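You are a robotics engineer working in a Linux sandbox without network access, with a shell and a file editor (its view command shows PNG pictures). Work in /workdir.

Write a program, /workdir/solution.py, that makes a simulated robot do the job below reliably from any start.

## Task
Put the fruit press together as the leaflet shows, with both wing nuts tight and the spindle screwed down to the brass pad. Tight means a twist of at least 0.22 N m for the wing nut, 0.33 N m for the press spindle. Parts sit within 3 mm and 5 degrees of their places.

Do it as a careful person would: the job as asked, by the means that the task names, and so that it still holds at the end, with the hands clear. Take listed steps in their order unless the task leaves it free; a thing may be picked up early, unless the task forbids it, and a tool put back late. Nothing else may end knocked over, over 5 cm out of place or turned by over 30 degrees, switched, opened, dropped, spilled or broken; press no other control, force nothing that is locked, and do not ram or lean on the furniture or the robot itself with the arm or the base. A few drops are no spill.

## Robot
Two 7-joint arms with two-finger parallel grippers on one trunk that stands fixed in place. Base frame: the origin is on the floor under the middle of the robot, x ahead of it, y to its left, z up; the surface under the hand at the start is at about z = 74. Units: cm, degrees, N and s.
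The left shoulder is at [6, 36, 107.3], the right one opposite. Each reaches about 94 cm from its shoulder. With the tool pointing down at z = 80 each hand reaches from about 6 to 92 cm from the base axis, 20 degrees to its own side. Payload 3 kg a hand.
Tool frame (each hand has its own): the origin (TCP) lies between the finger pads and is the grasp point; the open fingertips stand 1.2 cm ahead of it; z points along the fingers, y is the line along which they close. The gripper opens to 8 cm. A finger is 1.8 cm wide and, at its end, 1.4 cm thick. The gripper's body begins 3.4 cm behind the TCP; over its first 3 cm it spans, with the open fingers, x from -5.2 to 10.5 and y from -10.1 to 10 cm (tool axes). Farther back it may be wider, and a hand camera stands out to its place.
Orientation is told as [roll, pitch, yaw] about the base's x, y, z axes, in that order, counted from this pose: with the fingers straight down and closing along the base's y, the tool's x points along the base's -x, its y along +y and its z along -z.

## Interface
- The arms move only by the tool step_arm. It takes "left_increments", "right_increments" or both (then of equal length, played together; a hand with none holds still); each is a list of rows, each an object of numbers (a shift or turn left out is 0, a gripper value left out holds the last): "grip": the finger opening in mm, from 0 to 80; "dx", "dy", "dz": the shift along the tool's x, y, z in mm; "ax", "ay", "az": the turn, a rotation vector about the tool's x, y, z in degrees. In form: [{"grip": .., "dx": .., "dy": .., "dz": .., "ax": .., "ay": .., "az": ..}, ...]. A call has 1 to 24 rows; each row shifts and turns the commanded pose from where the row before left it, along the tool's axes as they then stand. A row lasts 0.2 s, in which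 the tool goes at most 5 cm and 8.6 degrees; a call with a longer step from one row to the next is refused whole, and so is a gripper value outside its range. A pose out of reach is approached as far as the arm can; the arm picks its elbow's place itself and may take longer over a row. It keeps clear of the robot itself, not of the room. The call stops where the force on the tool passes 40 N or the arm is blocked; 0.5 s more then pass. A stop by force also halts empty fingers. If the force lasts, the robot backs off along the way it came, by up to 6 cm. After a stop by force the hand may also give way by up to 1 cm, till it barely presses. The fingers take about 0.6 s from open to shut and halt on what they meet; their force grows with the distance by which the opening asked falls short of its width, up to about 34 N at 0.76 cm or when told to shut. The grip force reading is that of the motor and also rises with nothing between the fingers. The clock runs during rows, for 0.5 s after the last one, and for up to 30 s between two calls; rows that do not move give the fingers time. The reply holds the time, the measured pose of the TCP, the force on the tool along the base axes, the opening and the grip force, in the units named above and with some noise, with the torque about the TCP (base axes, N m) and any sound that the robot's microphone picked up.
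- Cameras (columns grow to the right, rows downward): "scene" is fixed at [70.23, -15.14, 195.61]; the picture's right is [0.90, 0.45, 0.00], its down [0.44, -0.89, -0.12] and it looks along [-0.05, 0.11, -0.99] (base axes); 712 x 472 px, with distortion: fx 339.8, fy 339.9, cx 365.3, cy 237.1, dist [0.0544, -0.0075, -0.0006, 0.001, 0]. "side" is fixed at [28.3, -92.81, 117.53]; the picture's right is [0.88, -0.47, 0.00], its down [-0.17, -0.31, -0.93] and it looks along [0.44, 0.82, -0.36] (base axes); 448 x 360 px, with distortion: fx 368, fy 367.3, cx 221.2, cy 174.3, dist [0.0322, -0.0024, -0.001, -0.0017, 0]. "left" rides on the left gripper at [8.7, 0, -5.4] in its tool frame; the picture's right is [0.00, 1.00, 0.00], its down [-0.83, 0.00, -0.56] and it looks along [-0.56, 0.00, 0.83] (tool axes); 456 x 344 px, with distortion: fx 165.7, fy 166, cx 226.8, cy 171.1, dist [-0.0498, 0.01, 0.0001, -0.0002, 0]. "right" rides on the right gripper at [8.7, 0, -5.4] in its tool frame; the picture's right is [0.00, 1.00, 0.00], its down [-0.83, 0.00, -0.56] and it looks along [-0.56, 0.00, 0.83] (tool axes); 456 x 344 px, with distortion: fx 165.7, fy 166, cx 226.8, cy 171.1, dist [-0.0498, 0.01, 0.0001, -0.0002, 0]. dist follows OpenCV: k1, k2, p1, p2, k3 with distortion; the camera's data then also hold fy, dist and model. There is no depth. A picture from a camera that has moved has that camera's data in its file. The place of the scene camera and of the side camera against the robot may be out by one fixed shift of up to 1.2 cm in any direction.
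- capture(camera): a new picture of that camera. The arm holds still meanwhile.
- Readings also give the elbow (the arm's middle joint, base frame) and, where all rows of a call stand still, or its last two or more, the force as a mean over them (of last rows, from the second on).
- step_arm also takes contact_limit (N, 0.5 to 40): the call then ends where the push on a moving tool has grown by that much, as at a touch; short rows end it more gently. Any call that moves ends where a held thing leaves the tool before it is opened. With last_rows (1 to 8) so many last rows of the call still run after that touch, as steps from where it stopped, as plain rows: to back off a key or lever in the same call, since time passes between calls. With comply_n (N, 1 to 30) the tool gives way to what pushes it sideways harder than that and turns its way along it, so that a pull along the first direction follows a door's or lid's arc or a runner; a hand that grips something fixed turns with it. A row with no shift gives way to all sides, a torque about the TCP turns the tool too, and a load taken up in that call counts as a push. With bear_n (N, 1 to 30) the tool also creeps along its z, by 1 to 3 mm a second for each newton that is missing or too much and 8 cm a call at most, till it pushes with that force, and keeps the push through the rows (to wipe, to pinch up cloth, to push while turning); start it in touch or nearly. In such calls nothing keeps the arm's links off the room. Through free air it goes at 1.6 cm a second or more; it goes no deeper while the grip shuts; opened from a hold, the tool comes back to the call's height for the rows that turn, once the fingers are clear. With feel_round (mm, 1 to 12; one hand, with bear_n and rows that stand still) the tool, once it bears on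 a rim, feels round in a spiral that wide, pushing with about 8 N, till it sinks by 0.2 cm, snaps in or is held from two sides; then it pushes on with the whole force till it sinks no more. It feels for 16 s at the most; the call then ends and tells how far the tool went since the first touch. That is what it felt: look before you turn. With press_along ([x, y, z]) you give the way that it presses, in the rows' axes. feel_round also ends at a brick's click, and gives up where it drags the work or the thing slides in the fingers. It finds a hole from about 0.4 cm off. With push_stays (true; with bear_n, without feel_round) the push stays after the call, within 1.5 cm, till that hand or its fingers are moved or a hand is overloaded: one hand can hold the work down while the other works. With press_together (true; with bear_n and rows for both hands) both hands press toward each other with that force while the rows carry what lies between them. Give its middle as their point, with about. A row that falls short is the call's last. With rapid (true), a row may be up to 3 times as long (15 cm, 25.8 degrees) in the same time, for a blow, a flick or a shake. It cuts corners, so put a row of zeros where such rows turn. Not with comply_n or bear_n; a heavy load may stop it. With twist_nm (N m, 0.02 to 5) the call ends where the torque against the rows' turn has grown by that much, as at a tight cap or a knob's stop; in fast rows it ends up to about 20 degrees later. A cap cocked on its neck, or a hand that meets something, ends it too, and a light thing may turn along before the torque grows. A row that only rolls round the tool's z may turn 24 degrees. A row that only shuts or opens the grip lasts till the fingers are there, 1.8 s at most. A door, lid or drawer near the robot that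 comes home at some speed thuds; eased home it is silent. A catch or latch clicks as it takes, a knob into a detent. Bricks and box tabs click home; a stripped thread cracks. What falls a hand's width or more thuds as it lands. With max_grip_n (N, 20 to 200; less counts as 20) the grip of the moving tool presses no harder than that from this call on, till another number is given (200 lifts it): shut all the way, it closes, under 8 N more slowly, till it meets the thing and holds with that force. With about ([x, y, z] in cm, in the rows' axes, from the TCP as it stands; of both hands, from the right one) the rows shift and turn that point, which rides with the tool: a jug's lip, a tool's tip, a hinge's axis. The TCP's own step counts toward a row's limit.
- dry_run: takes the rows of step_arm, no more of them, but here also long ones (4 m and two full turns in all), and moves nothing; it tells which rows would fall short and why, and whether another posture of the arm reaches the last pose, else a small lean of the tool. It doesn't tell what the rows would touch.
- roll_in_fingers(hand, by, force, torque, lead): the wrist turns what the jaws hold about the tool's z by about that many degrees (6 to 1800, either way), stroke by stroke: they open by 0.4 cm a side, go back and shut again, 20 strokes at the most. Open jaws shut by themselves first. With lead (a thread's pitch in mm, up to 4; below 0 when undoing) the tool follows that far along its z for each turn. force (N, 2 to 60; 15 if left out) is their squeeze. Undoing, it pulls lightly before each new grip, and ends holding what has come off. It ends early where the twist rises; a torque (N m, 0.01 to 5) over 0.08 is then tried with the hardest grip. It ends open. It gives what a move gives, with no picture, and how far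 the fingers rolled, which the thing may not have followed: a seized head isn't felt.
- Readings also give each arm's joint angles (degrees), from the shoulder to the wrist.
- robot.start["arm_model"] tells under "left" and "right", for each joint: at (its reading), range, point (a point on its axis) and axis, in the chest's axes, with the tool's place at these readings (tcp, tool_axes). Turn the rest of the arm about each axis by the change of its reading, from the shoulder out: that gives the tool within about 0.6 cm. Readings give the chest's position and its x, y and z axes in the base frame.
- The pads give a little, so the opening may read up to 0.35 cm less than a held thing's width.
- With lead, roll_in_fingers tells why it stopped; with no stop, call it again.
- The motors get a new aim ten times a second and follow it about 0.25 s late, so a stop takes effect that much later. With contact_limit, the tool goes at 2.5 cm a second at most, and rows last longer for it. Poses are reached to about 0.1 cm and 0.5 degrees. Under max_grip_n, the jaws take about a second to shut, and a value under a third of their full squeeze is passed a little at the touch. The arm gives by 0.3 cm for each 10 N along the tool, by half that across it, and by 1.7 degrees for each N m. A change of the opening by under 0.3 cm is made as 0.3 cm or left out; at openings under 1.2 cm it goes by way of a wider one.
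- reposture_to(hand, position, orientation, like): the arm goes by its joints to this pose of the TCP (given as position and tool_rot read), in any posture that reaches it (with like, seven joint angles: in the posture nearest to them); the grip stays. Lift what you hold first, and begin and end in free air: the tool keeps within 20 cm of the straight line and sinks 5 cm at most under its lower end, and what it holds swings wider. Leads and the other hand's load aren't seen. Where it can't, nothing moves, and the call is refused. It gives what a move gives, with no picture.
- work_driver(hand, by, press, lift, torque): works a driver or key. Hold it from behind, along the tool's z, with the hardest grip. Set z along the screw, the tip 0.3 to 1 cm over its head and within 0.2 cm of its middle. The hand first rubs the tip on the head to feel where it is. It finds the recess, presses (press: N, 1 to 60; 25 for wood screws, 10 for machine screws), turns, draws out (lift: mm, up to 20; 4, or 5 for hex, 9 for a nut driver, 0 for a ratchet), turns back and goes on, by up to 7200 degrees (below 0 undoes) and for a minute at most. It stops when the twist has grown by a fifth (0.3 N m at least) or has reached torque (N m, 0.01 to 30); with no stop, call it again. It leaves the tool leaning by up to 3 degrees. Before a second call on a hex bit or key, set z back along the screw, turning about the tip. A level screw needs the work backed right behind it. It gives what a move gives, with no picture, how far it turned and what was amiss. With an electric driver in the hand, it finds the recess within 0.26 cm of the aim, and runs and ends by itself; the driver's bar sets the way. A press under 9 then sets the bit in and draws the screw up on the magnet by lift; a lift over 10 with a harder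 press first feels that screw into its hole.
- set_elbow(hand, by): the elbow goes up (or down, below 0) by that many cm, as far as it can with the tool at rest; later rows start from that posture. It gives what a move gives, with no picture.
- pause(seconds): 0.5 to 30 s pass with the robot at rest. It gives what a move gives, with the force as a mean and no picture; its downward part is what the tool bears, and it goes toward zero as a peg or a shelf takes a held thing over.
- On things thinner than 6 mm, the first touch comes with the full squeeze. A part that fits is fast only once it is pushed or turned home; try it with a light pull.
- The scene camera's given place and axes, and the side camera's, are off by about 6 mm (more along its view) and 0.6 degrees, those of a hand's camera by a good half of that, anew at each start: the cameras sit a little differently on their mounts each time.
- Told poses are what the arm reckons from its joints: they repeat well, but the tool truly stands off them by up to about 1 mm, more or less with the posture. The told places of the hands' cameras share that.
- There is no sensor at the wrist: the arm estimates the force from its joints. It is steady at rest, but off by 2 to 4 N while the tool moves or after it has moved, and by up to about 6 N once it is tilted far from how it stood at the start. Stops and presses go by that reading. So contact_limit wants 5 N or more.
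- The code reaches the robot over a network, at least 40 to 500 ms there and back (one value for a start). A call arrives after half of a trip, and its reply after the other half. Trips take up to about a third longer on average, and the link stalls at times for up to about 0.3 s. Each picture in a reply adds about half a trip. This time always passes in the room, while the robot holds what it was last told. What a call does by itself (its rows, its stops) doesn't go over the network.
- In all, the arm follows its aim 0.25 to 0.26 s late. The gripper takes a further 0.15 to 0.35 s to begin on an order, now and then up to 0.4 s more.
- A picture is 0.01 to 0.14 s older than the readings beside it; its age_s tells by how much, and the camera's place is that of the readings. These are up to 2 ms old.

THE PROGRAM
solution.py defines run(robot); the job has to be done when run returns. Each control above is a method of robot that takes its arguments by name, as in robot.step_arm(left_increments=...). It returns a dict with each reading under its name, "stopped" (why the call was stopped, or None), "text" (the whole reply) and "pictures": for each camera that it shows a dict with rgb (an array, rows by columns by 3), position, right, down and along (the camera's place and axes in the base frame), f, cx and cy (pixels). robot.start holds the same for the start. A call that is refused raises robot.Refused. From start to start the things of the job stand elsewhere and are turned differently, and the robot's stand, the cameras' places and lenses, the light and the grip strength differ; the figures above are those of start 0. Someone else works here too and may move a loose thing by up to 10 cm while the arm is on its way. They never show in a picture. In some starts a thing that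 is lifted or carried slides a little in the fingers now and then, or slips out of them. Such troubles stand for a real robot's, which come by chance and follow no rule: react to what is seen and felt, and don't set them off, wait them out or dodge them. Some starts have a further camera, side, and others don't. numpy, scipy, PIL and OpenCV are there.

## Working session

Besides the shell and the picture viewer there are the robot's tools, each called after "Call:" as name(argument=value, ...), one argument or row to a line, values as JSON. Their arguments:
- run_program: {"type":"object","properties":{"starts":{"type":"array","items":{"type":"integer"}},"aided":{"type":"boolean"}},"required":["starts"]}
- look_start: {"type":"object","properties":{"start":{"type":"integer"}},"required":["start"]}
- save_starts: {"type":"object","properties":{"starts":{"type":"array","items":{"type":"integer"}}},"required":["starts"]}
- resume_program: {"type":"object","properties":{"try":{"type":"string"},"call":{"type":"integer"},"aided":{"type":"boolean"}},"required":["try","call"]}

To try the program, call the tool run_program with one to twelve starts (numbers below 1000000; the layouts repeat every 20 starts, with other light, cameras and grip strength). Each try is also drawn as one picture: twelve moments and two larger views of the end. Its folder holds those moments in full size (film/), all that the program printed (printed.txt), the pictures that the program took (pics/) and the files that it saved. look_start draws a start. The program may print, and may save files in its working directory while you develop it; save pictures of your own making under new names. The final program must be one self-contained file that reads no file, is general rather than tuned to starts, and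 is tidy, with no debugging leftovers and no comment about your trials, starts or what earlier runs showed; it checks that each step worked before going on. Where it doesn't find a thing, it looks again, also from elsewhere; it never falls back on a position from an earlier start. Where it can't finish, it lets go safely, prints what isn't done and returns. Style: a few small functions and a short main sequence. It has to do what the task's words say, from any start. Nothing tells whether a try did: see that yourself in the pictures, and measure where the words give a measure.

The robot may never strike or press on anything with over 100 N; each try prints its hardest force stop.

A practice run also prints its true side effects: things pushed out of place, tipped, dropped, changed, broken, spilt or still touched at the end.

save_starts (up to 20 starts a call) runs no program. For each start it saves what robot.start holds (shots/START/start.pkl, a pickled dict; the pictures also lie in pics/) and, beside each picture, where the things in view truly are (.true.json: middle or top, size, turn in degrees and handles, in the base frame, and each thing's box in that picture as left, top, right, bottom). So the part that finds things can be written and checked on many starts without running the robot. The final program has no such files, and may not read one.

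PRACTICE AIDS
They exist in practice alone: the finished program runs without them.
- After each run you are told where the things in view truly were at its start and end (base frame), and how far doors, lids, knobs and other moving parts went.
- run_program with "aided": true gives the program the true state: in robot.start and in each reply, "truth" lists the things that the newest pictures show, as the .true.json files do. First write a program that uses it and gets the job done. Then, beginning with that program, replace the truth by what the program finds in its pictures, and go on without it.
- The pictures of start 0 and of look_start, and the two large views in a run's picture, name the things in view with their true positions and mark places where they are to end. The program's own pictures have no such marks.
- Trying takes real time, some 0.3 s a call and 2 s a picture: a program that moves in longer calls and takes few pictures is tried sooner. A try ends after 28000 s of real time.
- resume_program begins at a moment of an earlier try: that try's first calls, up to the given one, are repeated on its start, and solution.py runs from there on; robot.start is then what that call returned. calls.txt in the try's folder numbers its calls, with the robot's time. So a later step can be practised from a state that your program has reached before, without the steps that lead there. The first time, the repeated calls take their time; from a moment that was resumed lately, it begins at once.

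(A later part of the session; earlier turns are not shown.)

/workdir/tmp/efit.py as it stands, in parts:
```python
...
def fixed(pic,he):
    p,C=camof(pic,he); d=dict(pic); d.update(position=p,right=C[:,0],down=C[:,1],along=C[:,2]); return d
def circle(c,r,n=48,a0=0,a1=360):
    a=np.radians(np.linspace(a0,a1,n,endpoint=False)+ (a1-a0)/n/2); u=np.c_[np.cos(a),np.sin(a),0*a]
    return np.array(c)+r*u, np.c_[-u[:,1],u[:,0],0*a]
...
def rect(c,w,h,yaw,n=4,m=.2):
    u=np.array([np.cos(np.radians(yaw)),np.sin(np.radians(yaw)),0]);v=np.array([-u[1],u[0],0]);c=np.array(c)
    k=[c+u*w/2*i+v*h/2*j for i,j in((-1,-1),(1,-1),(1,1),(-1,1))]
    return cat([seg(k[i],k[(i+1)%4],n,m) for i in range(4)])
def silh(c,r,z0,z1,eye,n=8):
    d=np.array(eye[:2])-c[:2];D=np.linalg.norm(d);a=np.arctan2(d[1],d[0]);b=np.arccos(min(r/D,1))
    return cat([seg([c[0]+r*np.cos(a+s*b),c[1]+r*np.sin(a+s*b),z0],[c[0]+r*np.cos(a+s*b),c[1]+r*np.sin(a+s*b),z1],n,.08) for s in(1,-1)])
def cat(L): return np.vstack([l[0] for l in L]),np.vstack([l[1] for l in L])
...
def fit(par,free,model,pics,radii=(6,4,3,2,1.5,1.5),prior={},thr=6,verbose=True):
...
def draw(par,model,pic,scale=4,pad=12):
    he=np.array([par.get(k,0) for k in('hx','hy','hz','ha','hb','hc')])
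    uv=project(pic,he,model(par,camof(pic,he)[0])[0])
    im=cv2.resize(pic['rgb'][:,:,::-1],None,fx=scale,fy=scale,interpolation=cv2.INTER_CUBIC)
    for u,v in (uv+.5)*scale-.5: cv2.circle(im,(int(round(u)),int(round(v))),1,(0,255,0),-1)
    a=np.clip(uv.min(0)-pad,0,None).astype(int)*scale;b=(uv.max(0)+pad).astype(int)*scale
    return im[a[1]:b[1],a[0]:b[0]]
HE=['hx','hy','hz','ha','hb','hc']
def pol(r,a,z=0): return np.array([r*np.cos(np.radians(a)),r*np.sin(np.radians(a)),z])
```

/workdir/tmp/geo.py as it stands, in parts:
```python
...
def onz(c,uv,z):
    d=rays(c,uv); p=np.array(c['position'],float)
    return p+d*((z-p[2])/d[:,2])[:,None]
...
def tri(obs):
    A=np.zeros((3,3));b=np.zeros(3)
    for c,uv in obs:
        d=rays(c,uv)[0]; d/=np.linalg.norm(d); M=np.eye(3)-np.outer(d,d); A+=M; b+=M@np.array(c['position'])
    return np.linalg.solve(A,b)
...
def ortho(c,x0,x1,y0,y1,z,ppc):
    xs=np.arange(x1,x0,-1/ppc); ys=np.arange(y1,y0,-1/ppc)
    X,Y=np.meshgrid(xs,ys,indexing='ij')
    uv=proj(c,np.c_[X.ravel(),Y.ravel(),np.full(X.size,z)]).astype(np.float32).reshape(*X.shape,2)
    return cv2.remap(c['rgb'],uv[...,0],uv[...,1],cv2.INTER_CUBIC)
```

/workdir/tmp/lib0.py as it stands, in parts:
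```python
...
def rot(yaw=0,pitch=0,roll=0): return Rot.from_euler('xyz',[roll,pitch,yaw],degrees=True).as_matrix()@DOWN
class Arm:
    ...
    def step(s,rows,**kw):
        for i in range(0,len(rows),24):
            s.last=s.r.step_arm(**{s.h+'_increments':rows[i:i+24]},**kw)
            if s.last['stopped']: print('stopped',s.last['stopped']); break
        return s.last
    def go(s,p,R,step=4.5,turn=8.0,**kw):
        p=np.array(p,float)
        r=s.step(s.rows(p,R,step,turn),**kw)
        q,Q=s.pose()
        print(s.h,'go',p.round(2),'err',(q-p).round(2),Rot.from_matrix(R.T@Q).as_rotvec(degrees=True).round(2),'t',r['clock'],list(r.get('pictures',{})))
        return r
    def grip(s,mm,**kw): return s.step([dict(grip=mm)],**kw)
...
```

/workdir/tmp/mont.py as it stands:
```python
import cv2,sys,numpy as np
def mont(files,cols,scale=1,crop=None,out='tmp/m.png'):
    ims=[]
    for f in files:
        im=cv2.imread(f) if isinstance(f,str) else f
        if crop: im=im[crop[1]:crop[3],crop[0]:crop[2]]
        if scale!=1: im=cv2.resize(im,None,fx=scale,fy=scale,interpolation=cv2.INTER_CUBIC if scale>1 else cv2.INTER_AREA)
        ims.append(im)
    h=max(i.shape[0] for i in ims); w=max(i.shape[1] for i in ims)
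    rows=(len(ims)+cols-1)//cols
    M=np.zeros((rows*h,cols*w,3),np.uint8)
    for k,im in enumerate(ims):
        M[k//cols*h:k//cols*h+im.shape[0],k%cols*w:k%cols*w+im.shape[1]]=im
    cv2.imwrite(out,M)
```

View /workdir/tmp/a.png

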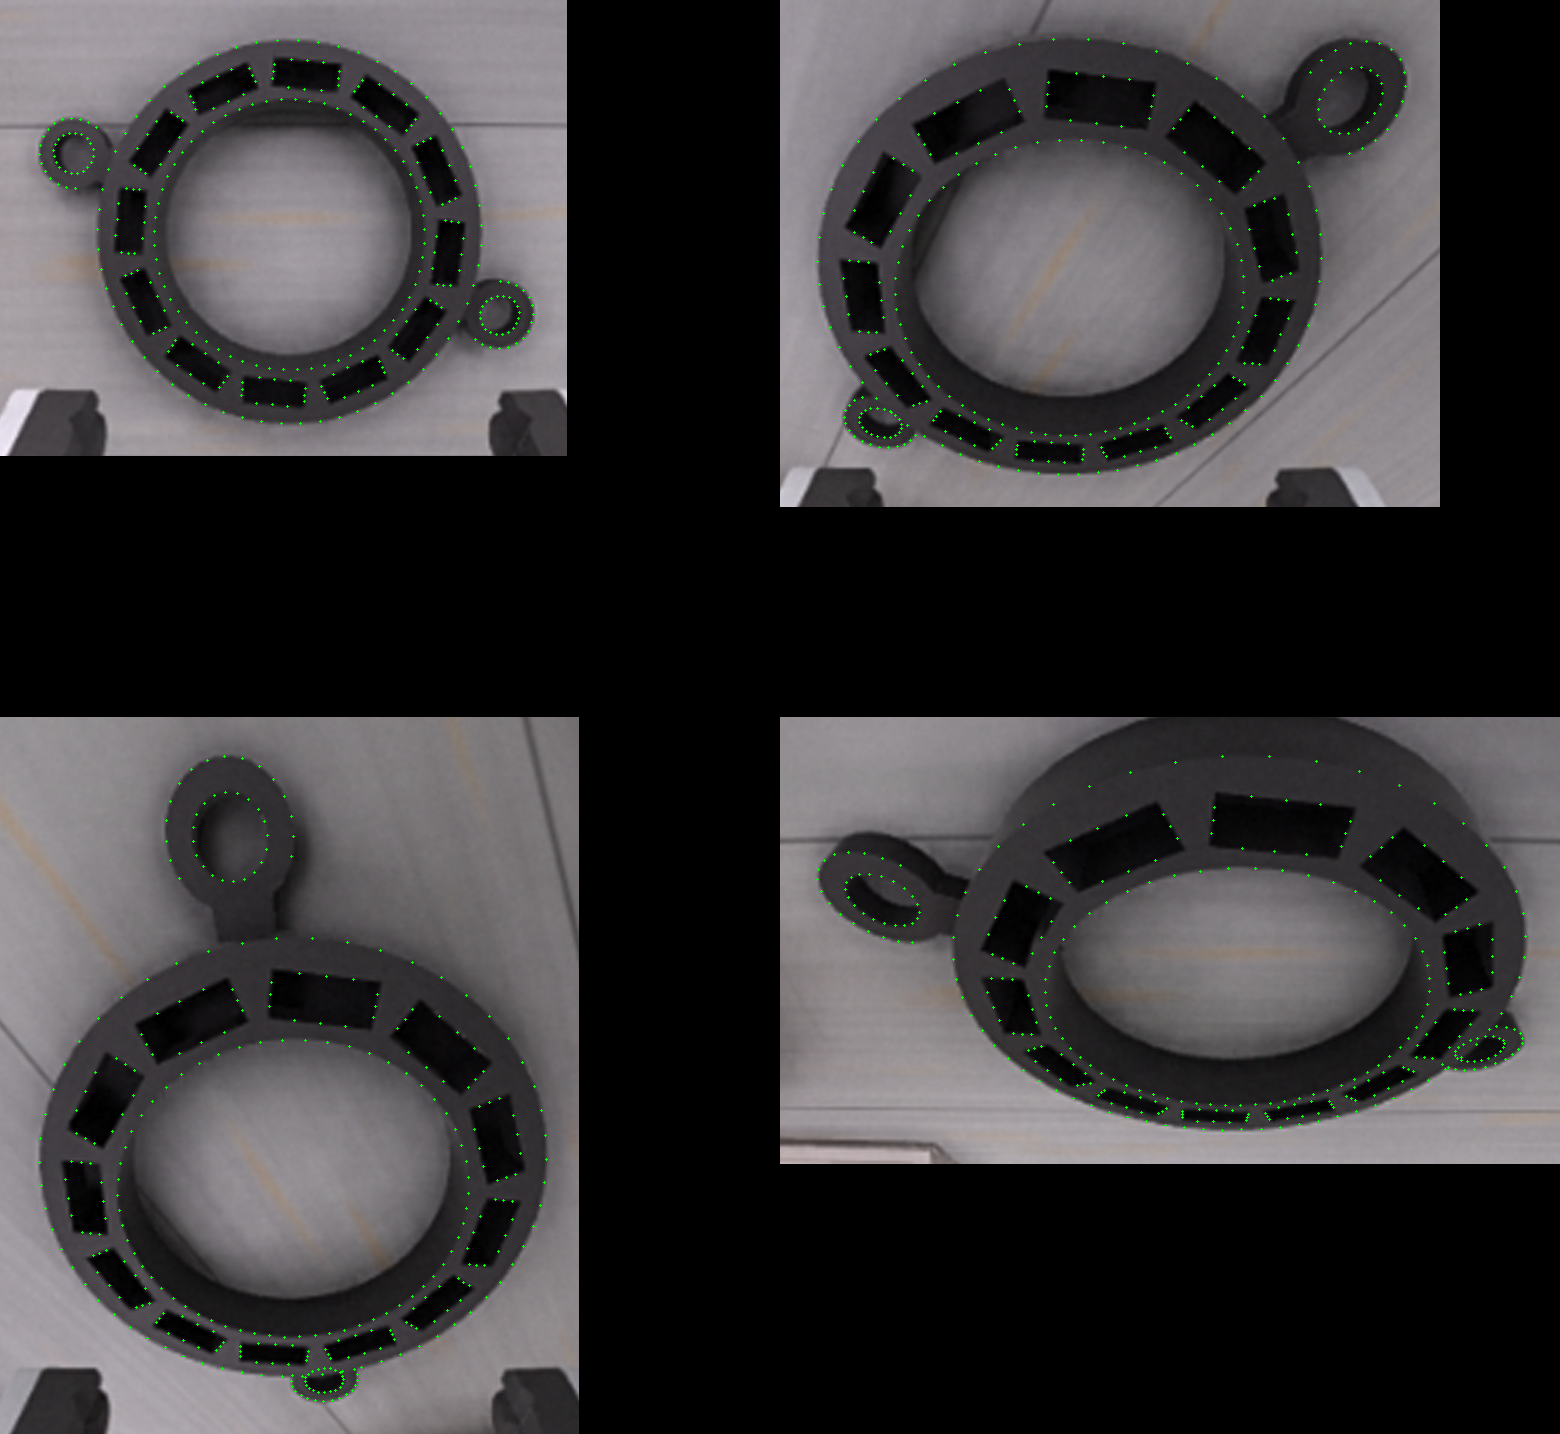

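```bash
cd /workdir; cat > tmp/m2.py <<'E'
import sys; sys.path.insert(0,'tmp')
from efit import *; from mont import mont
import geo
S=pickle.load(open('runs/003_start16/S.pkl','rb'))
pl=pickle.load(open('tmp/heL.pkl','rb')); heL={k:pl[k] for k in HE}
def pan(p,eye):
    c=np.array([p['x'],p['y'],p['z']]);L=[circle(c,p['ro'],80,p['yaw']-90+10,p['yaw']+270-10),circle(c,p['ri'],80,p['yaw']-90+10,p['yaw']+270-10)]
    return cat(L)
def rods(p,eye):
    L=[]
    for s in(0,180):
        e=np.array([p['x'],p['y'],0])+pol(p['re'],p['yaw']+s)
        L+=[silh(e,p['r1'],p['zf']+4,p['zs'],eye,14),silh(e,p['r2'],p['zs']+.5,p['zt']-.2,eye,6)]
    return cat(L)
def rods2(p,eye):
    L=[rods(p,eye)]
    for s in(0,180):
        e=np.array([p['x'],p['y'],0])+pol(p['re'],p['yaw']+s)
        a=np.degrees(np.arctan2(*(eye-e)[1::-1]))
        L+=[circle(e+[0,0,p['zs']],p['r1'],8,a-80,a+80),circle(e+[0,0,p['zt']],p['r2']-.08,6,a+120,a+240),circle(e+[0,0,p['zf']],p['r1'],8,a-70,a+70)]
    return cat(L)
p=dict(x=55.6,y=3.35,z=77.9,yaw=-93,ro=11.9,ri=11.5,re=9.2,r1=.7,r2=.4,zf=76.4,zs=89,zt=91.8,**heL)
V=S[11:15]
p=fit(p,['x','y','z'],pan,V,radii=(8,6,4,3,2))
p=fit(p,['x','y','z','ro','ri'],pan,V,radii=(2,1.5,1,1))
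p=fit(p,['x','y','yaw'],rods,V,radii=(4,3,2,1.5))
p=fit(p,['x','y','yaw','re','r1','r2'],rods,V,radii=(2,1.5,1.5))
p=fit(p,['zs','zt','zf'],rods2,V,radii=(4,3,2,1.5))
al=lambda p,e:cat([pan(p,e),rods2(p,e)])
mont([draw(p,al,S[i],4) for i in(12,13)],2,1,None,'tmp/a.png')
pickle.dump(p,open('tmp/pan.pkl','wb'))
E
time python3 tmp/m2.py
```

```text
n 628 mad 0.359 x=55.596(0.011) y=3.299(0.010) z=78.409(0.019)
n 578 mad 0.199 x=55.594(0.007) y=3.300(0.006) z=78.424(0.018) ro=11.952(0.007) ri=11.464(0.008)
n 310 mad 0.350 x=55.568(0.013) y=3.312(0.012) yaw=-93.389(0.080)
n 308 mad 0.331 x=55.574(0.016) y=3.304(0.015) yaw=-93.349(0.101) re=9.206(0.014) r1=0.721(0.009) r2=0.379(0.013)
n 474 mad 0.306 zs=89.157(0.025) zt=91.833(0.024) zf=77.085(0.044)
real	0m1.550s
user	0m1.655s
sys	0m0.100s
```

View /workdir/tmp/a.png

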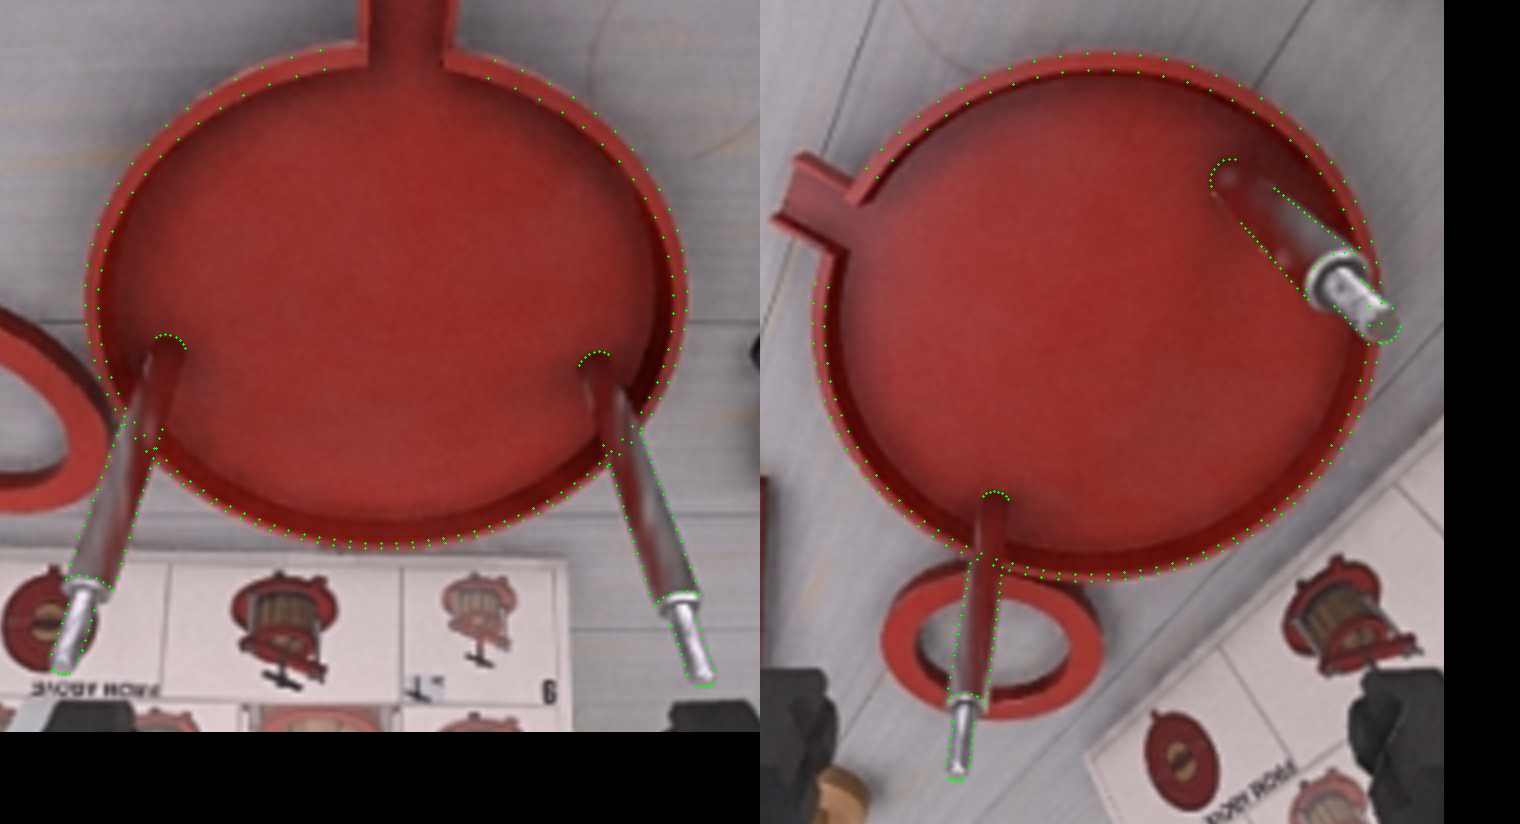

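```bash
cd /workdir; cat > tmp/m3.py <<'E'
import sys; sys.path.insert(0,'tmp')
from efit import *; from mont import mont
import geo
S=pickle.load(open('runs/003_start16/S.pkl','rb'))
def block(p,eye):
    c=np.array([p['x'],p['y'],p['z']])
    return cat([rect(c,p['w'],p['w'],p['yaw'],12,.08),circle(c,p['r'],24)])
def px(i,u,v,z): return geo.onz(S[i],[(u,v)],z)[0]
A=lambda u,v:(68+(u%768)/2.4,60+(v%480)/2.4)
c=geo.tri([(S[31],A(1260,596)),(S[32],A(562,1063)),(S[34],A(926,1266))]);print(c)
print(px(31,*A(1173,508),c[2]),px(31,*A(1347,510),c[2]))
p=dict(x=c[0],y=c[1],z=c[2],w=6,yaw=0,r=.8)
V=S[31:35]
p=fit(p,['x','y','z','yaw','w'],block,V,radii=(10,8,6,4))
p=fit(p,['x','y','z','yaw','w','r']+HE,block,V,radii=(6,4,3,2,1.5),prior={k:(0,.4) for k in HE})
he={k:p[k] for k in HE}; pb=p
def bar(p,eye):
    c=np.array([p['bx'],p['by'],p['bz']])
    return cat([rect(c,p['L'],p['W'],p['byaw'],20,.05),circle(c,p['rn'],24),circle(c,p['rb'],24)]+[circle(c+pol(p['re'],p['byaw']+s),p['rh'],16) for s in(0,180)])
h1=px(28,*A(133,806),75.6);h2=px(28,*A(676,702),75.6);print(h1,h2)
q=dict(pb,bx=(h1+h2)[0]/2,by=(h1+h2)[1]/2,bz=75.6,byaw=np.degrees(np.arctan2(*(h2-h1)[1::-1])),L=21.4,W=3,rn=.72,rb=1.3,re=9.2,rh=.45)
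V=S[27:31]
q=fit(q,['bx','by','bz','byaw'],bar,V,radii=(6,4,3,2))
q=fit(q,['bx','by','bz','byaw','L','W','rn','rb','re','rh'],bar,V,radii=(3,2,1.5,1.5))
both=lambda p,e:cat([bar(p,e),block(p,e)])
q=fit(q,['bx','by','bz','byaw','L','W','rn','rb','re','rh','x','y','z','yaw','w','r']+HE,both,S[27:35],radii=(2,1.5,1.5),prior={k:(0,.4) for k in HE})
he={k:q[k] for k in HE}; pickle.dump(he,open('tmp/heR.pkl','wb'))
def hoop(p,eye):
    c=np.array([p['x'],p['y'],p['z']]); a=np.degrees(np.arctan2(*(eye-c)[1::-1]))
    return cat([circle(c,p['ro'],60),circle(c,p['ri'],60),circle(c*[1,1,0]+[0,0,74],p['ri2'],20,a+110,a+250)])
h=fit(dict(x=60.9,y=-18.1,z=75.5,ro=7.1,ri=5.05,ri2=5.05,**he),['x','y','z','ro','ri','ri2'],hoop,S[20:23],radii=(4,3,2,1.5))
def ram(p,eye):
    c=np.array([p['x'],p['y'],0]); a=np.degrees(np.arctan2(*(eye-c)[1::-1]))
    return cat([circle(c+[0,0,p['zd']],p['rd'],60,a-150,a+150),circle(c+[0,0,p['z']],p['rs'],30),circle(c+[0,0,p['z']],p['rr'],30),silh(c,p['rs2'],77,84,eye)])
r=fit(dict(x=56.1,y=-42.7,z=84.8,rd=4.85,zd=76,rs=1.7,rs2=1.7,rr=1.15,**he),['x','y','z','rd','zd','rs','rr','rs2'],ram,S[23:27],radii=(4,3,2,1.5))
def pad(p,eye):
    c=np.array([p['x'],p['y'],0]); a=np.degrees(np.arctan2(*(eye-c)[1::-1]))
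    return cat([circle(c+[0,0,p['z']],p['r'],30,a+90,a+270),circle(c+[0,0,74],p['r'],20,a-80,a+80)])
c=px(31,*A(1287,786),75.5)
d=fit(dict(x=c[0],y=c[1],z=75.5,r=1.1,**he),['x','y','z','r'],pad,S[31:35],radii=(5,4,3,2,1.5))
mont([draw(q,bar,S[28],2),draw(h,hoop,S[21],3),draw(r,ram,S[24],3),draw(r,ram,S[26],3),draw(d,pad,S[32],6),draw(q,block,S[33],3)],3,1,None,'tmp/a.png')
H=np.array([he[k] for k in HE]); F=[fixed(s,H) for s in S]
pickle.dump(F,open('tmp/FR.pkl','wb'))
ims=[]
for i,z in((31,75.0),(32,75.0),(34,75.0),(33,75)):
    o=geo.ortho(F[i],36,49,-52,-39,z,50)[:,:,::-1].copy()
    for k in range(14): o[k*50:k*50+1,::5]=255;o[::5,k*50:k*50+1]=255
    ims.append(o)
mont(ims,2,1,None,'tmp/b.png')
E
time python3 tmp/m3.py
```

```text
[ 35.57911178 -40.46211467  77.75611106]
[ 32.70383033 -43.30349731  77.75611106] [ 32.71177563 -37.40659374  77.75611106]
n 253 mad 0.524 x=35.674(0.011) y=-40.411(0.006) z=77.811(0.015) yaw=-0.252(0.220) w=5.854(0.014)
n 282 mad 0.126 x=35.647(0.057) y=-40.522(0.015) z=77.499(0.019) yaw=-1.015(0.261) w=5.816(0.045) r=0.753(0.006) hx=-0.122(0.029) hy=-0.129(0.023) hz=0.364(0.091) ha=-0.162(0.099) hb=-0.282(0.116) hc=0.937(0.235)
[ 47.35899471 -32.45264899  75.6       ] [ 43.16912899 -14.53913279  75.6       ]
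n 587 mad 0.505 bx=45.191(0.011) by=-23.698(0.010) bz=75.534(0.012) byaw=101.959(0.088)
n 607 mad 0.202 bx=45.178(0.004) by=-23.715(0.003) bz=75.565(0.006) byaw=102.277(0.028) L=21.400(0.014) W=3.095(0.007) rn=0.680(0.005) rb=1.271(0.005) re=8.972(0.007) rh=0.444(0.004)
n 1088 mad 0.165 bx=45.180(0.004) by=-23.722(0.004) bz=75.517(0.006) byaw=103.309(0.021) L=21.777(0.012) W=3.156(0.005) rn=0.691(0.004) rb=1.296(0.005) re=9.150(0.006) rh=0.443(0.003) x=35.467(0.004) y=-40.548(0.003) z=77.498(0.009) yaw=-0.074(0.064) w=5.926(0.005) r=0.770(0.002) hx=-0.193(0.005) hy=-0.167(0.009) hz=0.124(0.009) ha=-0.242(0.028) hb=-0.034(0.017) hc=-0.036(0.012)
n 420 mad 0.163 x=60.851(0.006) y=-18.204(0.003) z=75.315(0.010) ro=7.127(0.005) ri=5.017(0.004) ri2=5.004(0.008)
n 512 mad 0.169 x=56.017(0.005) y=-42.775(0.003) z=84.679(0.006) rd=4.786(0.004) zd=75.645(0.012) rs=1.853(0.006) rr=1.224(0.004) rs2=1.893(0.008)
n 189 mad 0.174 x=42.294(0.006) y=-38.765(0.004) z=75.408(0.018) r=1.176(0.005)
real	0m8.297s
user	0m10.864s
sys	0m0.701s
```

View /workdir/tmp/a.png

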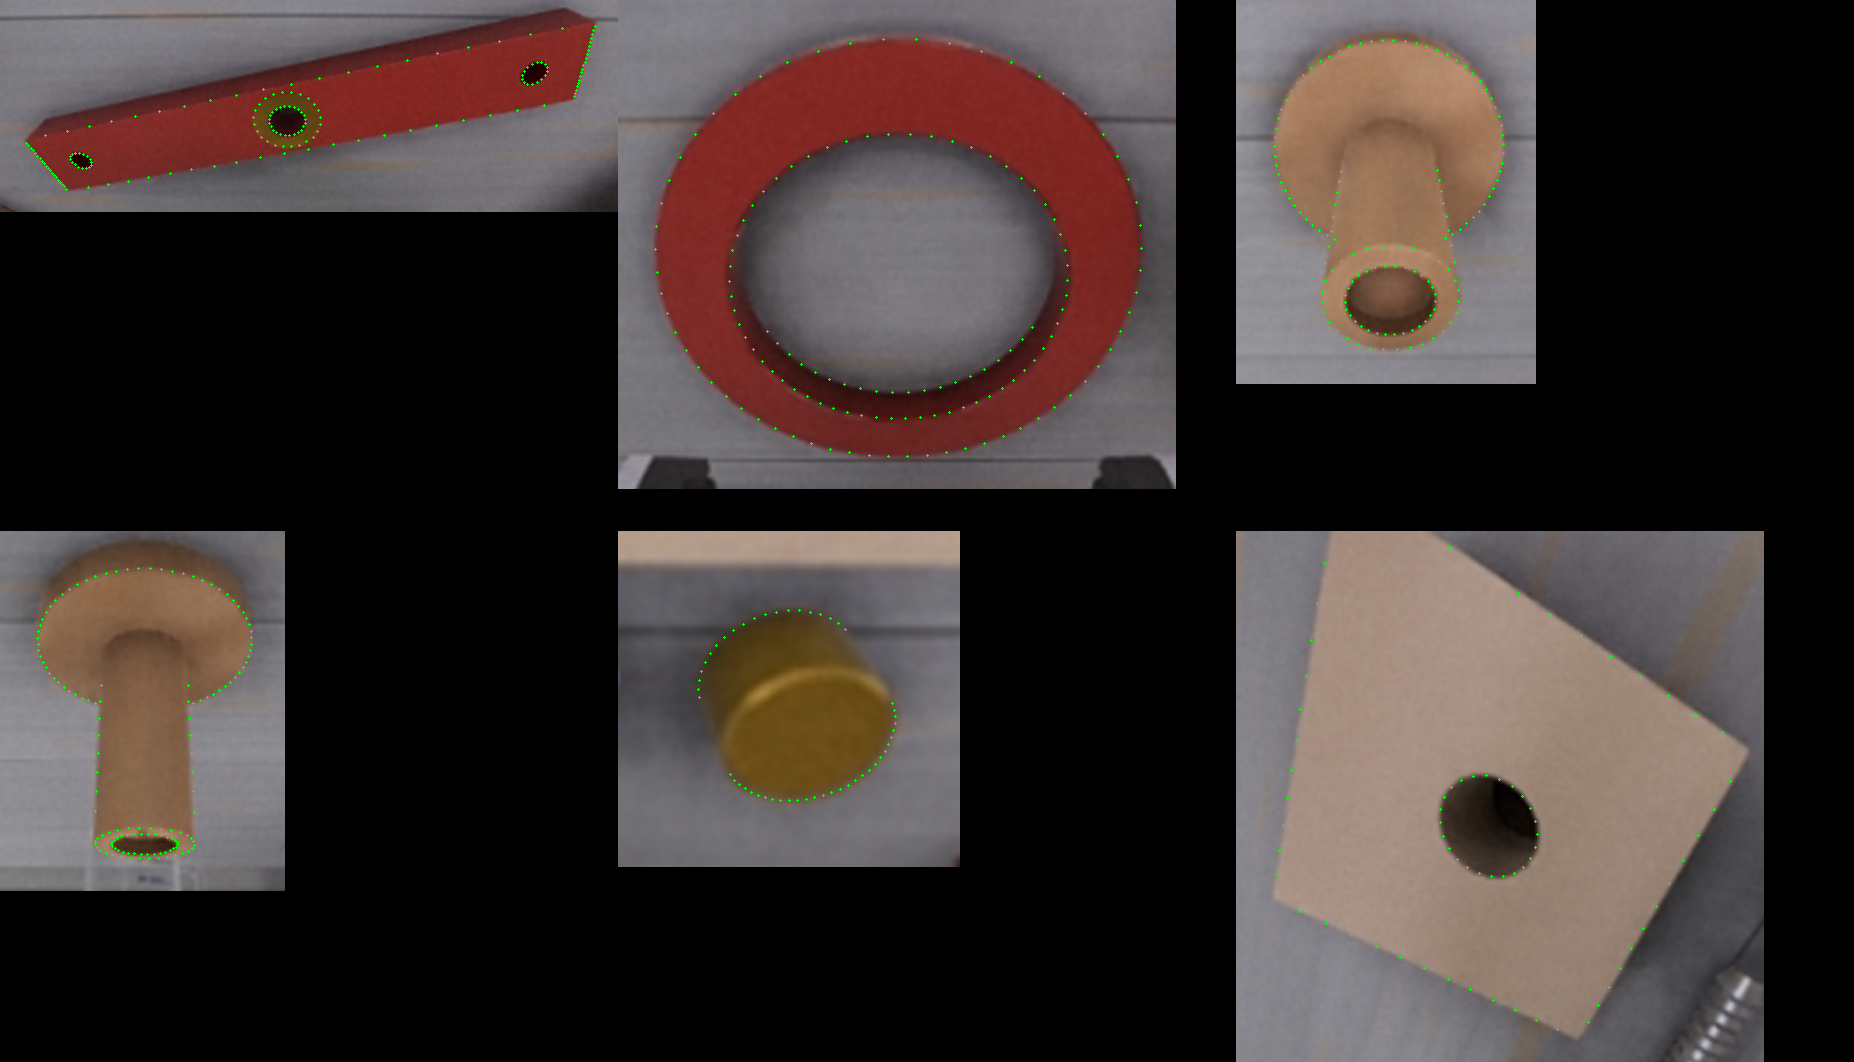

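View /workdir/tmp/b.png

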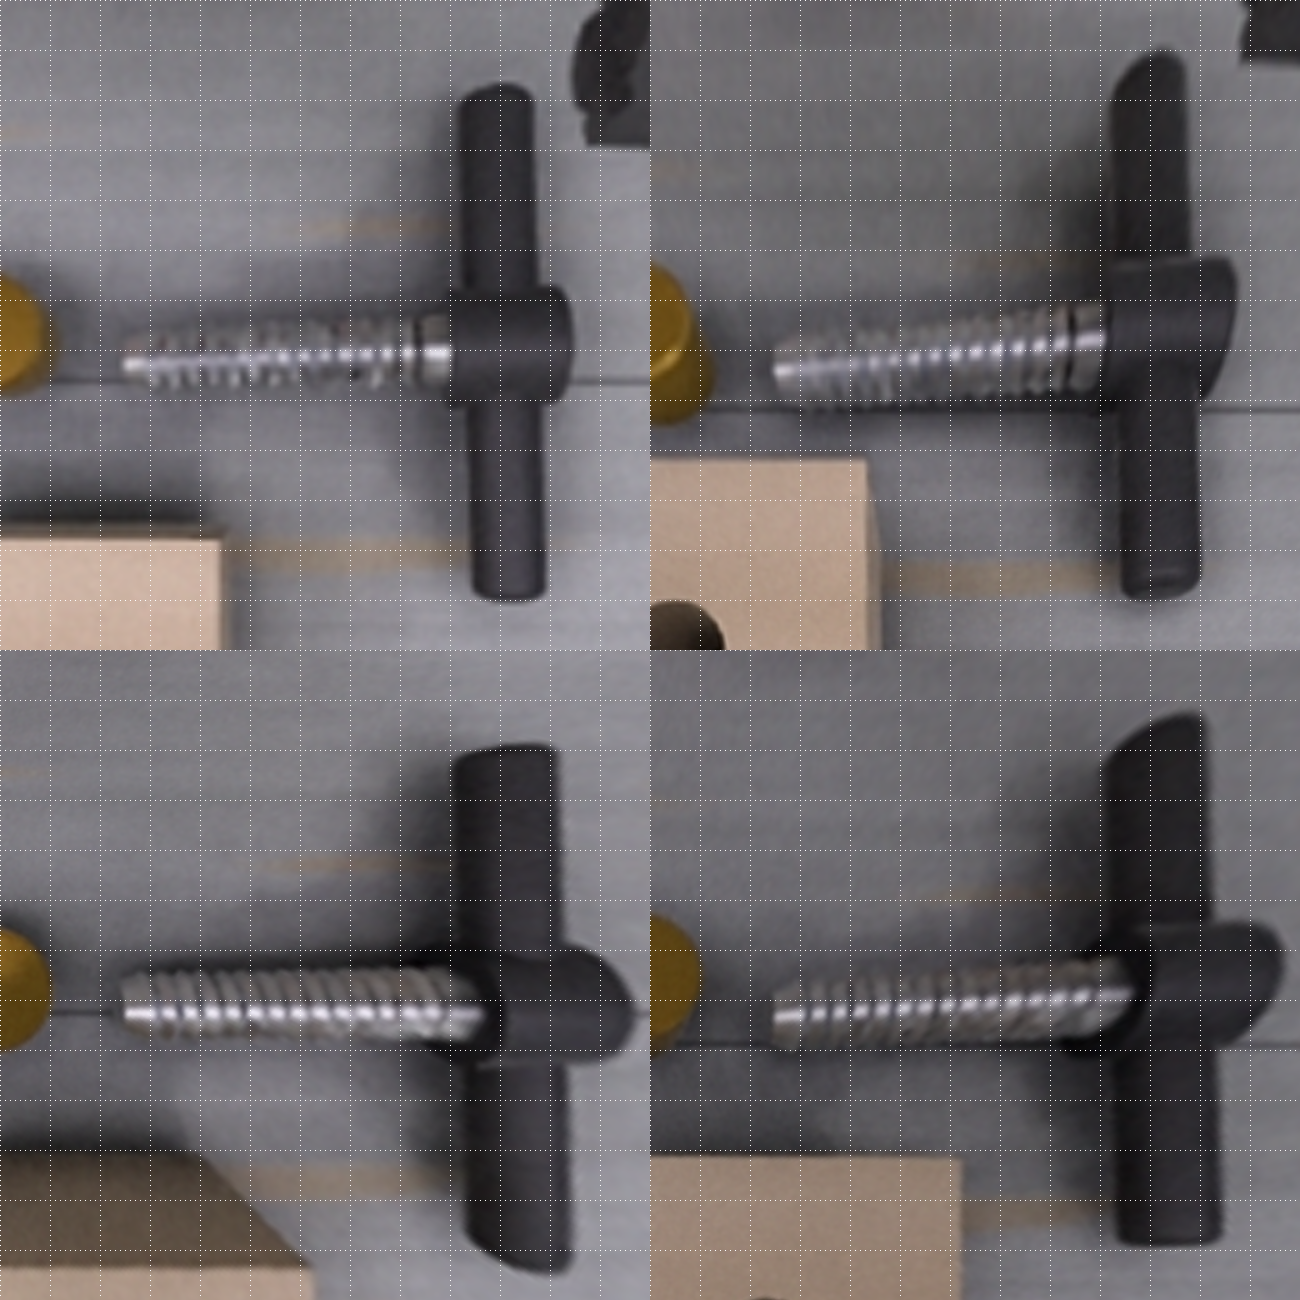

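```bash
cd /workdir; cat tmp/lib0.py > solution.py; cat >> solution.py <<'E'
S=[]
def snap(A,name,cam=None):
    pic=dict(A.pic(cam)); pic['name']=name; S.append(pic); return pic
def show(A,r,t):
    h=A.h; print(t,r['clock'],r[h+'_position'],r[h+'_tool_rot'],r[h+'_ft_force'],r[h+'_torque'],r[h+'_opening'],r[h+'_finger_force'],r['stopped'])
def run(robot):
    L=Arm(robot,'left');R=Arm(robot,'right')
    R.go([55,-25,100],rot())
    for k in range(3): show(R,R.step([{}]),'zero')
    show(R,robot.pause(seconds=1),'pause')
    for d in (0.2,0.2,0.2,0.5,0.5,-0.5,-0.5,1,1,-1,-1,3,-3):
        show(R,R.step([dict(dy=d)]),'dy%g'%d)
    for d in (0.2,0.2,0.2,-0.5,-0.5):
        show(R,R.step([dict(ay=d)]),'ay%g'%d)
    for k in range(3):
        show(R,R.step([dict(dz=30)]),'dn'); show(R,R.step([dict(dz=-30)]),'up')
    for k in range(2):
        show(R,R.step([dict(dz=5)]*6),'dn slow'); show(R,R.step([dict(dz=-5)]*6),'up slow')
    r=robot.capture(camera='right'); print({k:v for k,v in r.items() if k!='pictures'})
    R.go([61,-24.2,85],rot()); R.grip(45)
    R.go([60.9,-24.2,75.4],rot())
    show(R,R.step([dict(grip=0)]),'shut'); print(R.last['text']); snap(R,'hoop')
    show(R,R.step([{},{},{}]),'wait')
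    R.go([60.9,-24.2,100],rot(),step=2); show(R,R.step([{},{},{}]),'lifted'); snap(R,'hoop')
    R.go([50,-5,112],rot()); L.go([45,24,101],rot(-90,-55)); snap(L,'under')
    R.go([50,-5,112],rot(0,0,40)); snap(L,'under'); snap(R,'other')
    R.go([50,-5,108],rot(0,0,70)); snap(L,'under')
    R.go([50,-8,100],rot()); snap(L,'hand')
    R.go([50,-8,100],rot(-90)); snap(L,'hand')
    R.go([50,-8,100],rot(-45)); snap(L,'hand')
    R.go([50,-8,100],rot(90)); snap(L,'hand')
    pickle.dump(S,open('S.pkl','wb'))
E
```

```text
(no output)
```

Call:
run_program(
  starts=[16],
)

```text
start 16: the program ran to its end; ended at 63 s after 59 calls; force stops 0; side effects: press hoop is still touched; picture: runs/004_start16/film.png
truly, at the start (base frame, cm): press pan middle [54.5, 3.4, 82.9], turned -93.0 degrees; socket ring middle [60.3, 31.1, 75.0], turned -111.0 degrees; oak stave middle [33.5, 47.3, 79.6], turned -95.0 degrees; oak stave middle [33.1, 42.7, 79.6], turned -95.0 degrees; oak stave middle [32.7, 38.2, 79.6], turned -95.0 degrees; oak stave middle [32.2, 33.6, 79.6], turned -95.0 degrees; oak stave middle [31.8, 29.0, 79.6], turned -95.0 degrees; oak stave middle [31.4, 24.4, 79.6], turned -95.0 degrees; oak stave middle [39.5, 46.8, 79.6], turned -95.0 degrees; oak stave middle [39.1, 42.2, 79.6], turned -95.0 degrees; oak stave middle [38.6, 37.6, 79.6], turned -95.0 degrees; oak stave middle [38.2, 33.0, 79.6], turned -95.0 degrees; oak stave middle [37.8, 28.5, 79.6], turned -95.0 degrees; oak stave middle [37.4, 23.9, 79.6], turned -95.0 degrees; top hoop middle [60.9, -18.1, 74.7], turned -177.0 degrees; beech ram middle [56.1, -42.7, 79.4], turned 171.0 degrees
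truly, at the end (base frame, cm): press pan middle [54.5, 3.4, 82.9], turned -93.0 degrees; socket ring middle [60.3, 31.1, 75.0], turned -111.0 degrees; oak stave middle [33.5, 47.3, 79.6], turned -95.0 degrees; oak stave middle [33.1, 42.7, 79.6], turned -95.0 degrees; oak stave middle [32.7, 38.2, 79.6], turned -95.0 degrees; oak stave middle [32.2, 33.6, 79.6], turned -95.0 degrees; oak stave middle [31.8, 29.0, 79.6], turned -95.0 degrees; oak stave middle [31.4, 24.4, 79.6], turned -95.0 degrees; oak stave middle [39.5, 46.8, 79.6], turned -95.0 degrees; oak stave middle [39.1, 42.2, 79.6], turned -95.0 degrees; oak stave middle [38.6, 37.6, 79.6], turned -95.0 degrees; oak stave middle [38.2, 33.0, 79.6], turned -95.0 degrees; oak stave middle [37.8, 28.5, 79.6], turned -95.0 degrees; oak stave middle [37.4, 23.9, 79.6], turned -95.0 degrees; top hoop middle [43.9, -7.9, 99.4], turned -87.0 degrees; beech ram middle [56.1, -42.7, 79.4], turned 171.0 degrees
] [-0.2, -0.5, -0.1] [0.6, -1.6, -1.8] [0.17, 0.07, -0.02] 8.0 0.1 None
dn slow 24.5 [55.0, -24.91, 97.0] [-0.2, -0.5, -0.1] [0.8, -1.3, -0.6] [0.11, 0.09, -0.05] 8.0 0.1 None
up slow 26.2 [54.99, -24.93, 100.04] [-0.2, -0.5, -0.1] [-0.2, 0.4, -2.7] [-0.07, 0.1, -0.04] 8.0 0.0 None
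dn slow 28.0 [54.98, -24.89, 97.05] [-0.2, -0.5, -0.1] [-1.1, -1.5, -0.6] [0.09, -0.16, 0.15] 8.0 0.0 None
up slow 29.7 [54.95, -24.9, 100.01] [-0.2, -0.5, -0.1] [-3.1, 0.8, -3.2] [-0.1, -0.29, -0.01] 8.0 0.2 None
{'stopped': None, 'text': 'taken', 'taken': ''}
right go [ 61.  -24.2  85. ] err [0.03 0.   0.08] [ 0.  -0.1  0.1] t 31.2 []
right go [ 60.9 -24.2  75.4] err [0.04 0.11 0.  ] [ 0.  -0.1  0. ] t 33.5 []
shut 35.1 [60.87, -24.16, 75.4] [0.0, 0.3, 0.3] [2.4, 0.2, -0.4] [-0.11, 0.28, 0.1] 2.13 26.4 None
clock: 35.1
left_position: [54.97, 31.99, 108.32]
left_tool_rot: [0.0, 0.0, 0.0]
left_ft_force: [-0.6, 0.0, -0.4]
left_mean force: [-0.67, -0.1, -0.32]
left_torque: [-0.09, -0.22, -0.16]
left_opening: 8.0
left_finger_force: 0.1
left_joint angles: [0.0, -10.2, 4.5, 128.3, 0.9, 61.9, 4.0]
left_elbow: [8.5, 35.39, 139.89]
right_position: [60.87, -24.16, 75.4]
right_tool_rot: [0.0, 0.3, 0.3]
right_ft_force: [2.4, 0.2, -0.4]
right_mean force: [2.04, 0.0, -0.31]
right_torque: [-0.11, 0.28, 0.1]
right_opening: 2.13
right_finger_force: 26.4
right_joint angles: [8.6, 35.3, 3.1, 122.0, -4.4, 23.1, 14.9]
right_elbow: [30.59, -31.79, 128.31]
right joints allow a turn about the tool's z of: [150.0, -260.0]
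chest position: [0.01, 0.01, 107.3]
chest axes: [[1.0, 0.0, 0.0], [0.0, 1.0, 0.0], [0.0, 0.0, 1.0]]
wait 36.4 [60.87, -24.17, 75.36] [0.1, 0.3, 0.3] [2.6, 0.3, -0.2] [-0.12, 0.34, 0.1] 2.13 25.9 None
right go [ 60.9 -24.2 100. ] err [-0.08 -0.02  0.11] [0.1 0.2 0.2] t 39.5 []
lifted 40.7 [60.84, -24.24, 100.1] [0.2, 0.0, -0.1] [0.7, 0.3, -3.7] [-0.17, 0.12, 0.04] 2.13 25.7 None
right go [ 50.  -5. 112.] err [ 0.    0.12 -0.01] [ 0.1 -0.1 -0.2] t 42.5 []
left go [ 45.  24. 101.] err [-0.04  0.05  0.04] [-0.14 -0.    0.11] t 45.7 []
right go [ 50.  -5. 112.] err [-0.02 -0.08  0.  ] [ 0.2  -0.21  0.09] t 47.5 []
right go [ 50.  -5. 108.] err [-0.03  0.01 -0.08] [-0.4  -0.12  0.26] t 49.0 []
right go [ 50.  -8. 100.] err [0.02 0.01 0.08] [ 0.4 -0.1 -0.1] t 51.4 []
right go [ 50.  -8. 100.] err [ 0.03 -0.06 -0.13] [ 0.1  0.5 -0.5] t 57.0 []
right go [ 50.  -8. 100.] err [ 0.03 -0.01  0.05] [ 0.3 -0.3  0.7] t 58.9 []
right go [ 50.  -8. 100.] err [0.03 0.09 0.05] [ 0.2 -0.2  0.1] t 62.9 []
```

```bash
cd /workdir; head -32 runs/004_start16/printed.txt; python3 -c "
import sys,glob,pickle; sys.path.insert(0,'tmp')
from mont import *
S=pickle.load(open('runs/004_start16/S.pkl','rb'))
print([(i,s['name']) for i,s in enumerate(S)])
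g=lambda L:[S[i]['rgb'][::-1,::-1,::-1] for i in L]
mont(g([1,3,5,6,7,9]),3,2,(80,30,380,300),'tmp/a.png')
"
```

```text
right go [ 55. -25. 100.] err [-0.05  0.09 -0.02] [-0.1 -0.1 -0. ] t 0.8 []
zero 1.5 [54.96, -24.94, 99.98] [0.0, 0.0, -0.1] [1.1, 1.1, 0.3] [-0.03, 0.19, 0.04] 8.0 0.1 None
zero 2.3 [54.96, -24.94, 99.97] [0.0, 0.0, -0.1] [1.1, 1.1, 0.4] [-0.02, 0.2, 0.04] 8.0 0.0 None
zero 3.0 [54.96, -24.94, 99.98] [0.0, 0.0, -0.1] [1.0, 1.1, 0.4] [-0.03, 0.19, 0.05] 8.0 0.0 None
pause 4.6 [54.96, -24.94, 99.98] [0.0, 0.0, -0.1] [1.0, 1.1, 0.4] [-0.03, 0.19, 0.05] 8.0 0.2 None
dy0.2 5.3 [54.96, -24.94, 99.98] [0.0, 0.0, -0.1] [1.0, 1.2, 0.3] [-0.03, 0.19, 0.05] 8.0 0.1 None
dy0.2 6.1 [54.96, -24.94, 99.98] [0.0, 0.0, -0.1] [1.0, 1.1, 0.3] [-0.03, 0.19, 0.04] 8.0 0.0 None
dy0.2 6.8 [54.96, -24.94, 99.98] [0.0, 0.0, -0.1] [1.0, 1.2, 0.4] [-0.04, 0.19, 0.05] 8.0 0.1 None
dy0.5 7.6 [54.99, -24.85, 99.99] [0.0, 0.0, -0.1] [0.4, 0.7, 0.4] [-0.06, 0.24, 0.04] 8.0 0.1 None
dy0.5 8.4 [54.99, -24.85, 99.99] [0.0, 0.0, -0.1] [0.4, 0.7, 0.4] [-0.06, 0.25, 0.04] 8.0 0.0 None
dy-0.5 9.1 [54.99, -24.85, 99.99] [0.0, 0.0, -0.1] [0.4, 0.5, 0.5] [-0.05, 0.24, 0.04] 8.0 0.1 None
dy-0.5 9.9 [54.94, -24.93, 100.01] [0.0, 0.0, -0.1] [0.3, 1.1, 0.7] [-0.2, 0.21, 0.09] 8.0 0.1 None
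dy1 10.6 [54.99, -24.83, 100.01] [0.0, 0.0, -0.1] [0.5, 0.7, 0.8] [-0.13, 0.19, 0.11] 8.0 0.0 None
dy1 11.4 [55.01, -24.74, 100.0] [0.0, 0.0, -0.1] [0.1, 0.4, 0.2] [-0.12, 0.03, 0.02] 8.0 0.1 None
dy-1 12.1 [54.99, -24.83, 99.99] [0.0, 0.0, -0.1] [1.0, 1.0, 0.4] [-0.16, 0.06, -0.01] 8.0 0.0 None
dy-1 12.9 [54.93, -24.91, 100.01] [0.0, 0.0, -0.1] [0.3, 1.1, 0.4] [-0.13, 0.1, 0.04] 8.0 0.0 None
dy3 13.7 [54.97, -24.62, 100.0] [0.0, 0.0, -0.1] [0.6, -0.3, 1.2] [0.04, 0.09, -0.13] 8.0 0.0 None
dy-3 14.4 [55.01, -24.9, 100.0] [0.0, 0.0, -0.1] [-0.2, 0.6, 1.0] [-0.22, -0.02, -0.09] 8.0 0.1 None
ay0.2 15.2 [55.01, -24.9, 100.0] [0.0, 0.0, -0.1] [-0.2, 0.6, 1.1] [-0.22, -0.02, -0.09] 8.0 0.1 None
ay0.2 16.0 [55.0, -24.9, 99.99] [0.2, 0.5, -0.1] [-0.7, -0.2, 0.7] [-0.01, 0.09, 0.05] 8.0 0.0 None
ay0.2 16.7 [55.01, -24.9, 100.0] [0.2, 0.4, -0.1] [-0.6, 0.0, 0.7] [-0.04, 0.11, 0.05] 8.0 0.0 None
ay-0.5 17.5 [55.01, -24.89, 100.01] [0.0, 0.0, -0.1] [-0.1, 0.0, 1.0] [0.11, -0.03, 0.05] 8.0 0.0 None
ay-0.5 18.2 [55.0, -24.88, 100.02] [-0.2, -0.5, -0.1] [0.2, 0.8, 0.5] [-0.04, -0.04, 0.12] 8.0 0.0 None
dn 19.0 [55.01, -24.9, 97.04] [-0.2, -0.5, -0.1] [-1.1, 0.1, -0.7] [-0.03, -0.05, 0.01] 8.0 0.1 None
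up 19.7 [55.0, -24.93, 100.03] [-0.2, -0.5, -0.1] [-0.3, 0.1, -2.7] [-0.05, 0.14, 0.01] 8.0 0.0 None
dn 20.5 [55.02, -24.9, 97.06] [-0.2, -0.5, -0.1] [-1.6, 1.0, -0.3] [-0.14, -0.07, -0.03] 8.0 0.1 None
up 21.2 [55.02, -24.92, 100.01] [-0.2, -0.5, -0.1] [-1.9, 0.4, -0.5] [-0.01, -0.29, 0.08] 8.0 0.1 None
dn 22.0 [55.0, -24.89, 96.97] [-0.2, -0.5, -0.1] [0.4, -0.7, -3.0] [0.07, 0.0, 0.08] 8.0 0.1 None
up 22.7 [55.0, -24.94, 100.01] [-0.2, -0.5, -0.1] [0.6, -1.6, -1.8] [0.17, 0.07, -0.02] 8.0 0.1 None
dn slow 24.5 [55.0, -24.91, 97.0] [-0.2, -0.5, -0.1] [0.8, -1.3, -0.6] [0.11, 0.09, -0.05] 8.0 0.1 None
up slow 26.2 [54.99, -24.93, 100.04] [-0.2, -0.5, -0.1] [-0.2, 0.4, -2.7] [-0.07, 0.1, -0.04] 8.0 0.0 None
dn slow 28.0 [54.98, -24.89, 97.05] [-0.2, -0.5, -0.1] [-1.1, -1.5, -0.6] [0.09, -0.16, 0.15] 8.0 0.0 None
[(0, 'hoop'), (1, 'hoop'), (2, 'under'), (3, 'under'), (4, 'other'), (5, 'under'), (6, 'hand'), (7, 'hand'), (8, 'hand'), (9, 'hand')]
```

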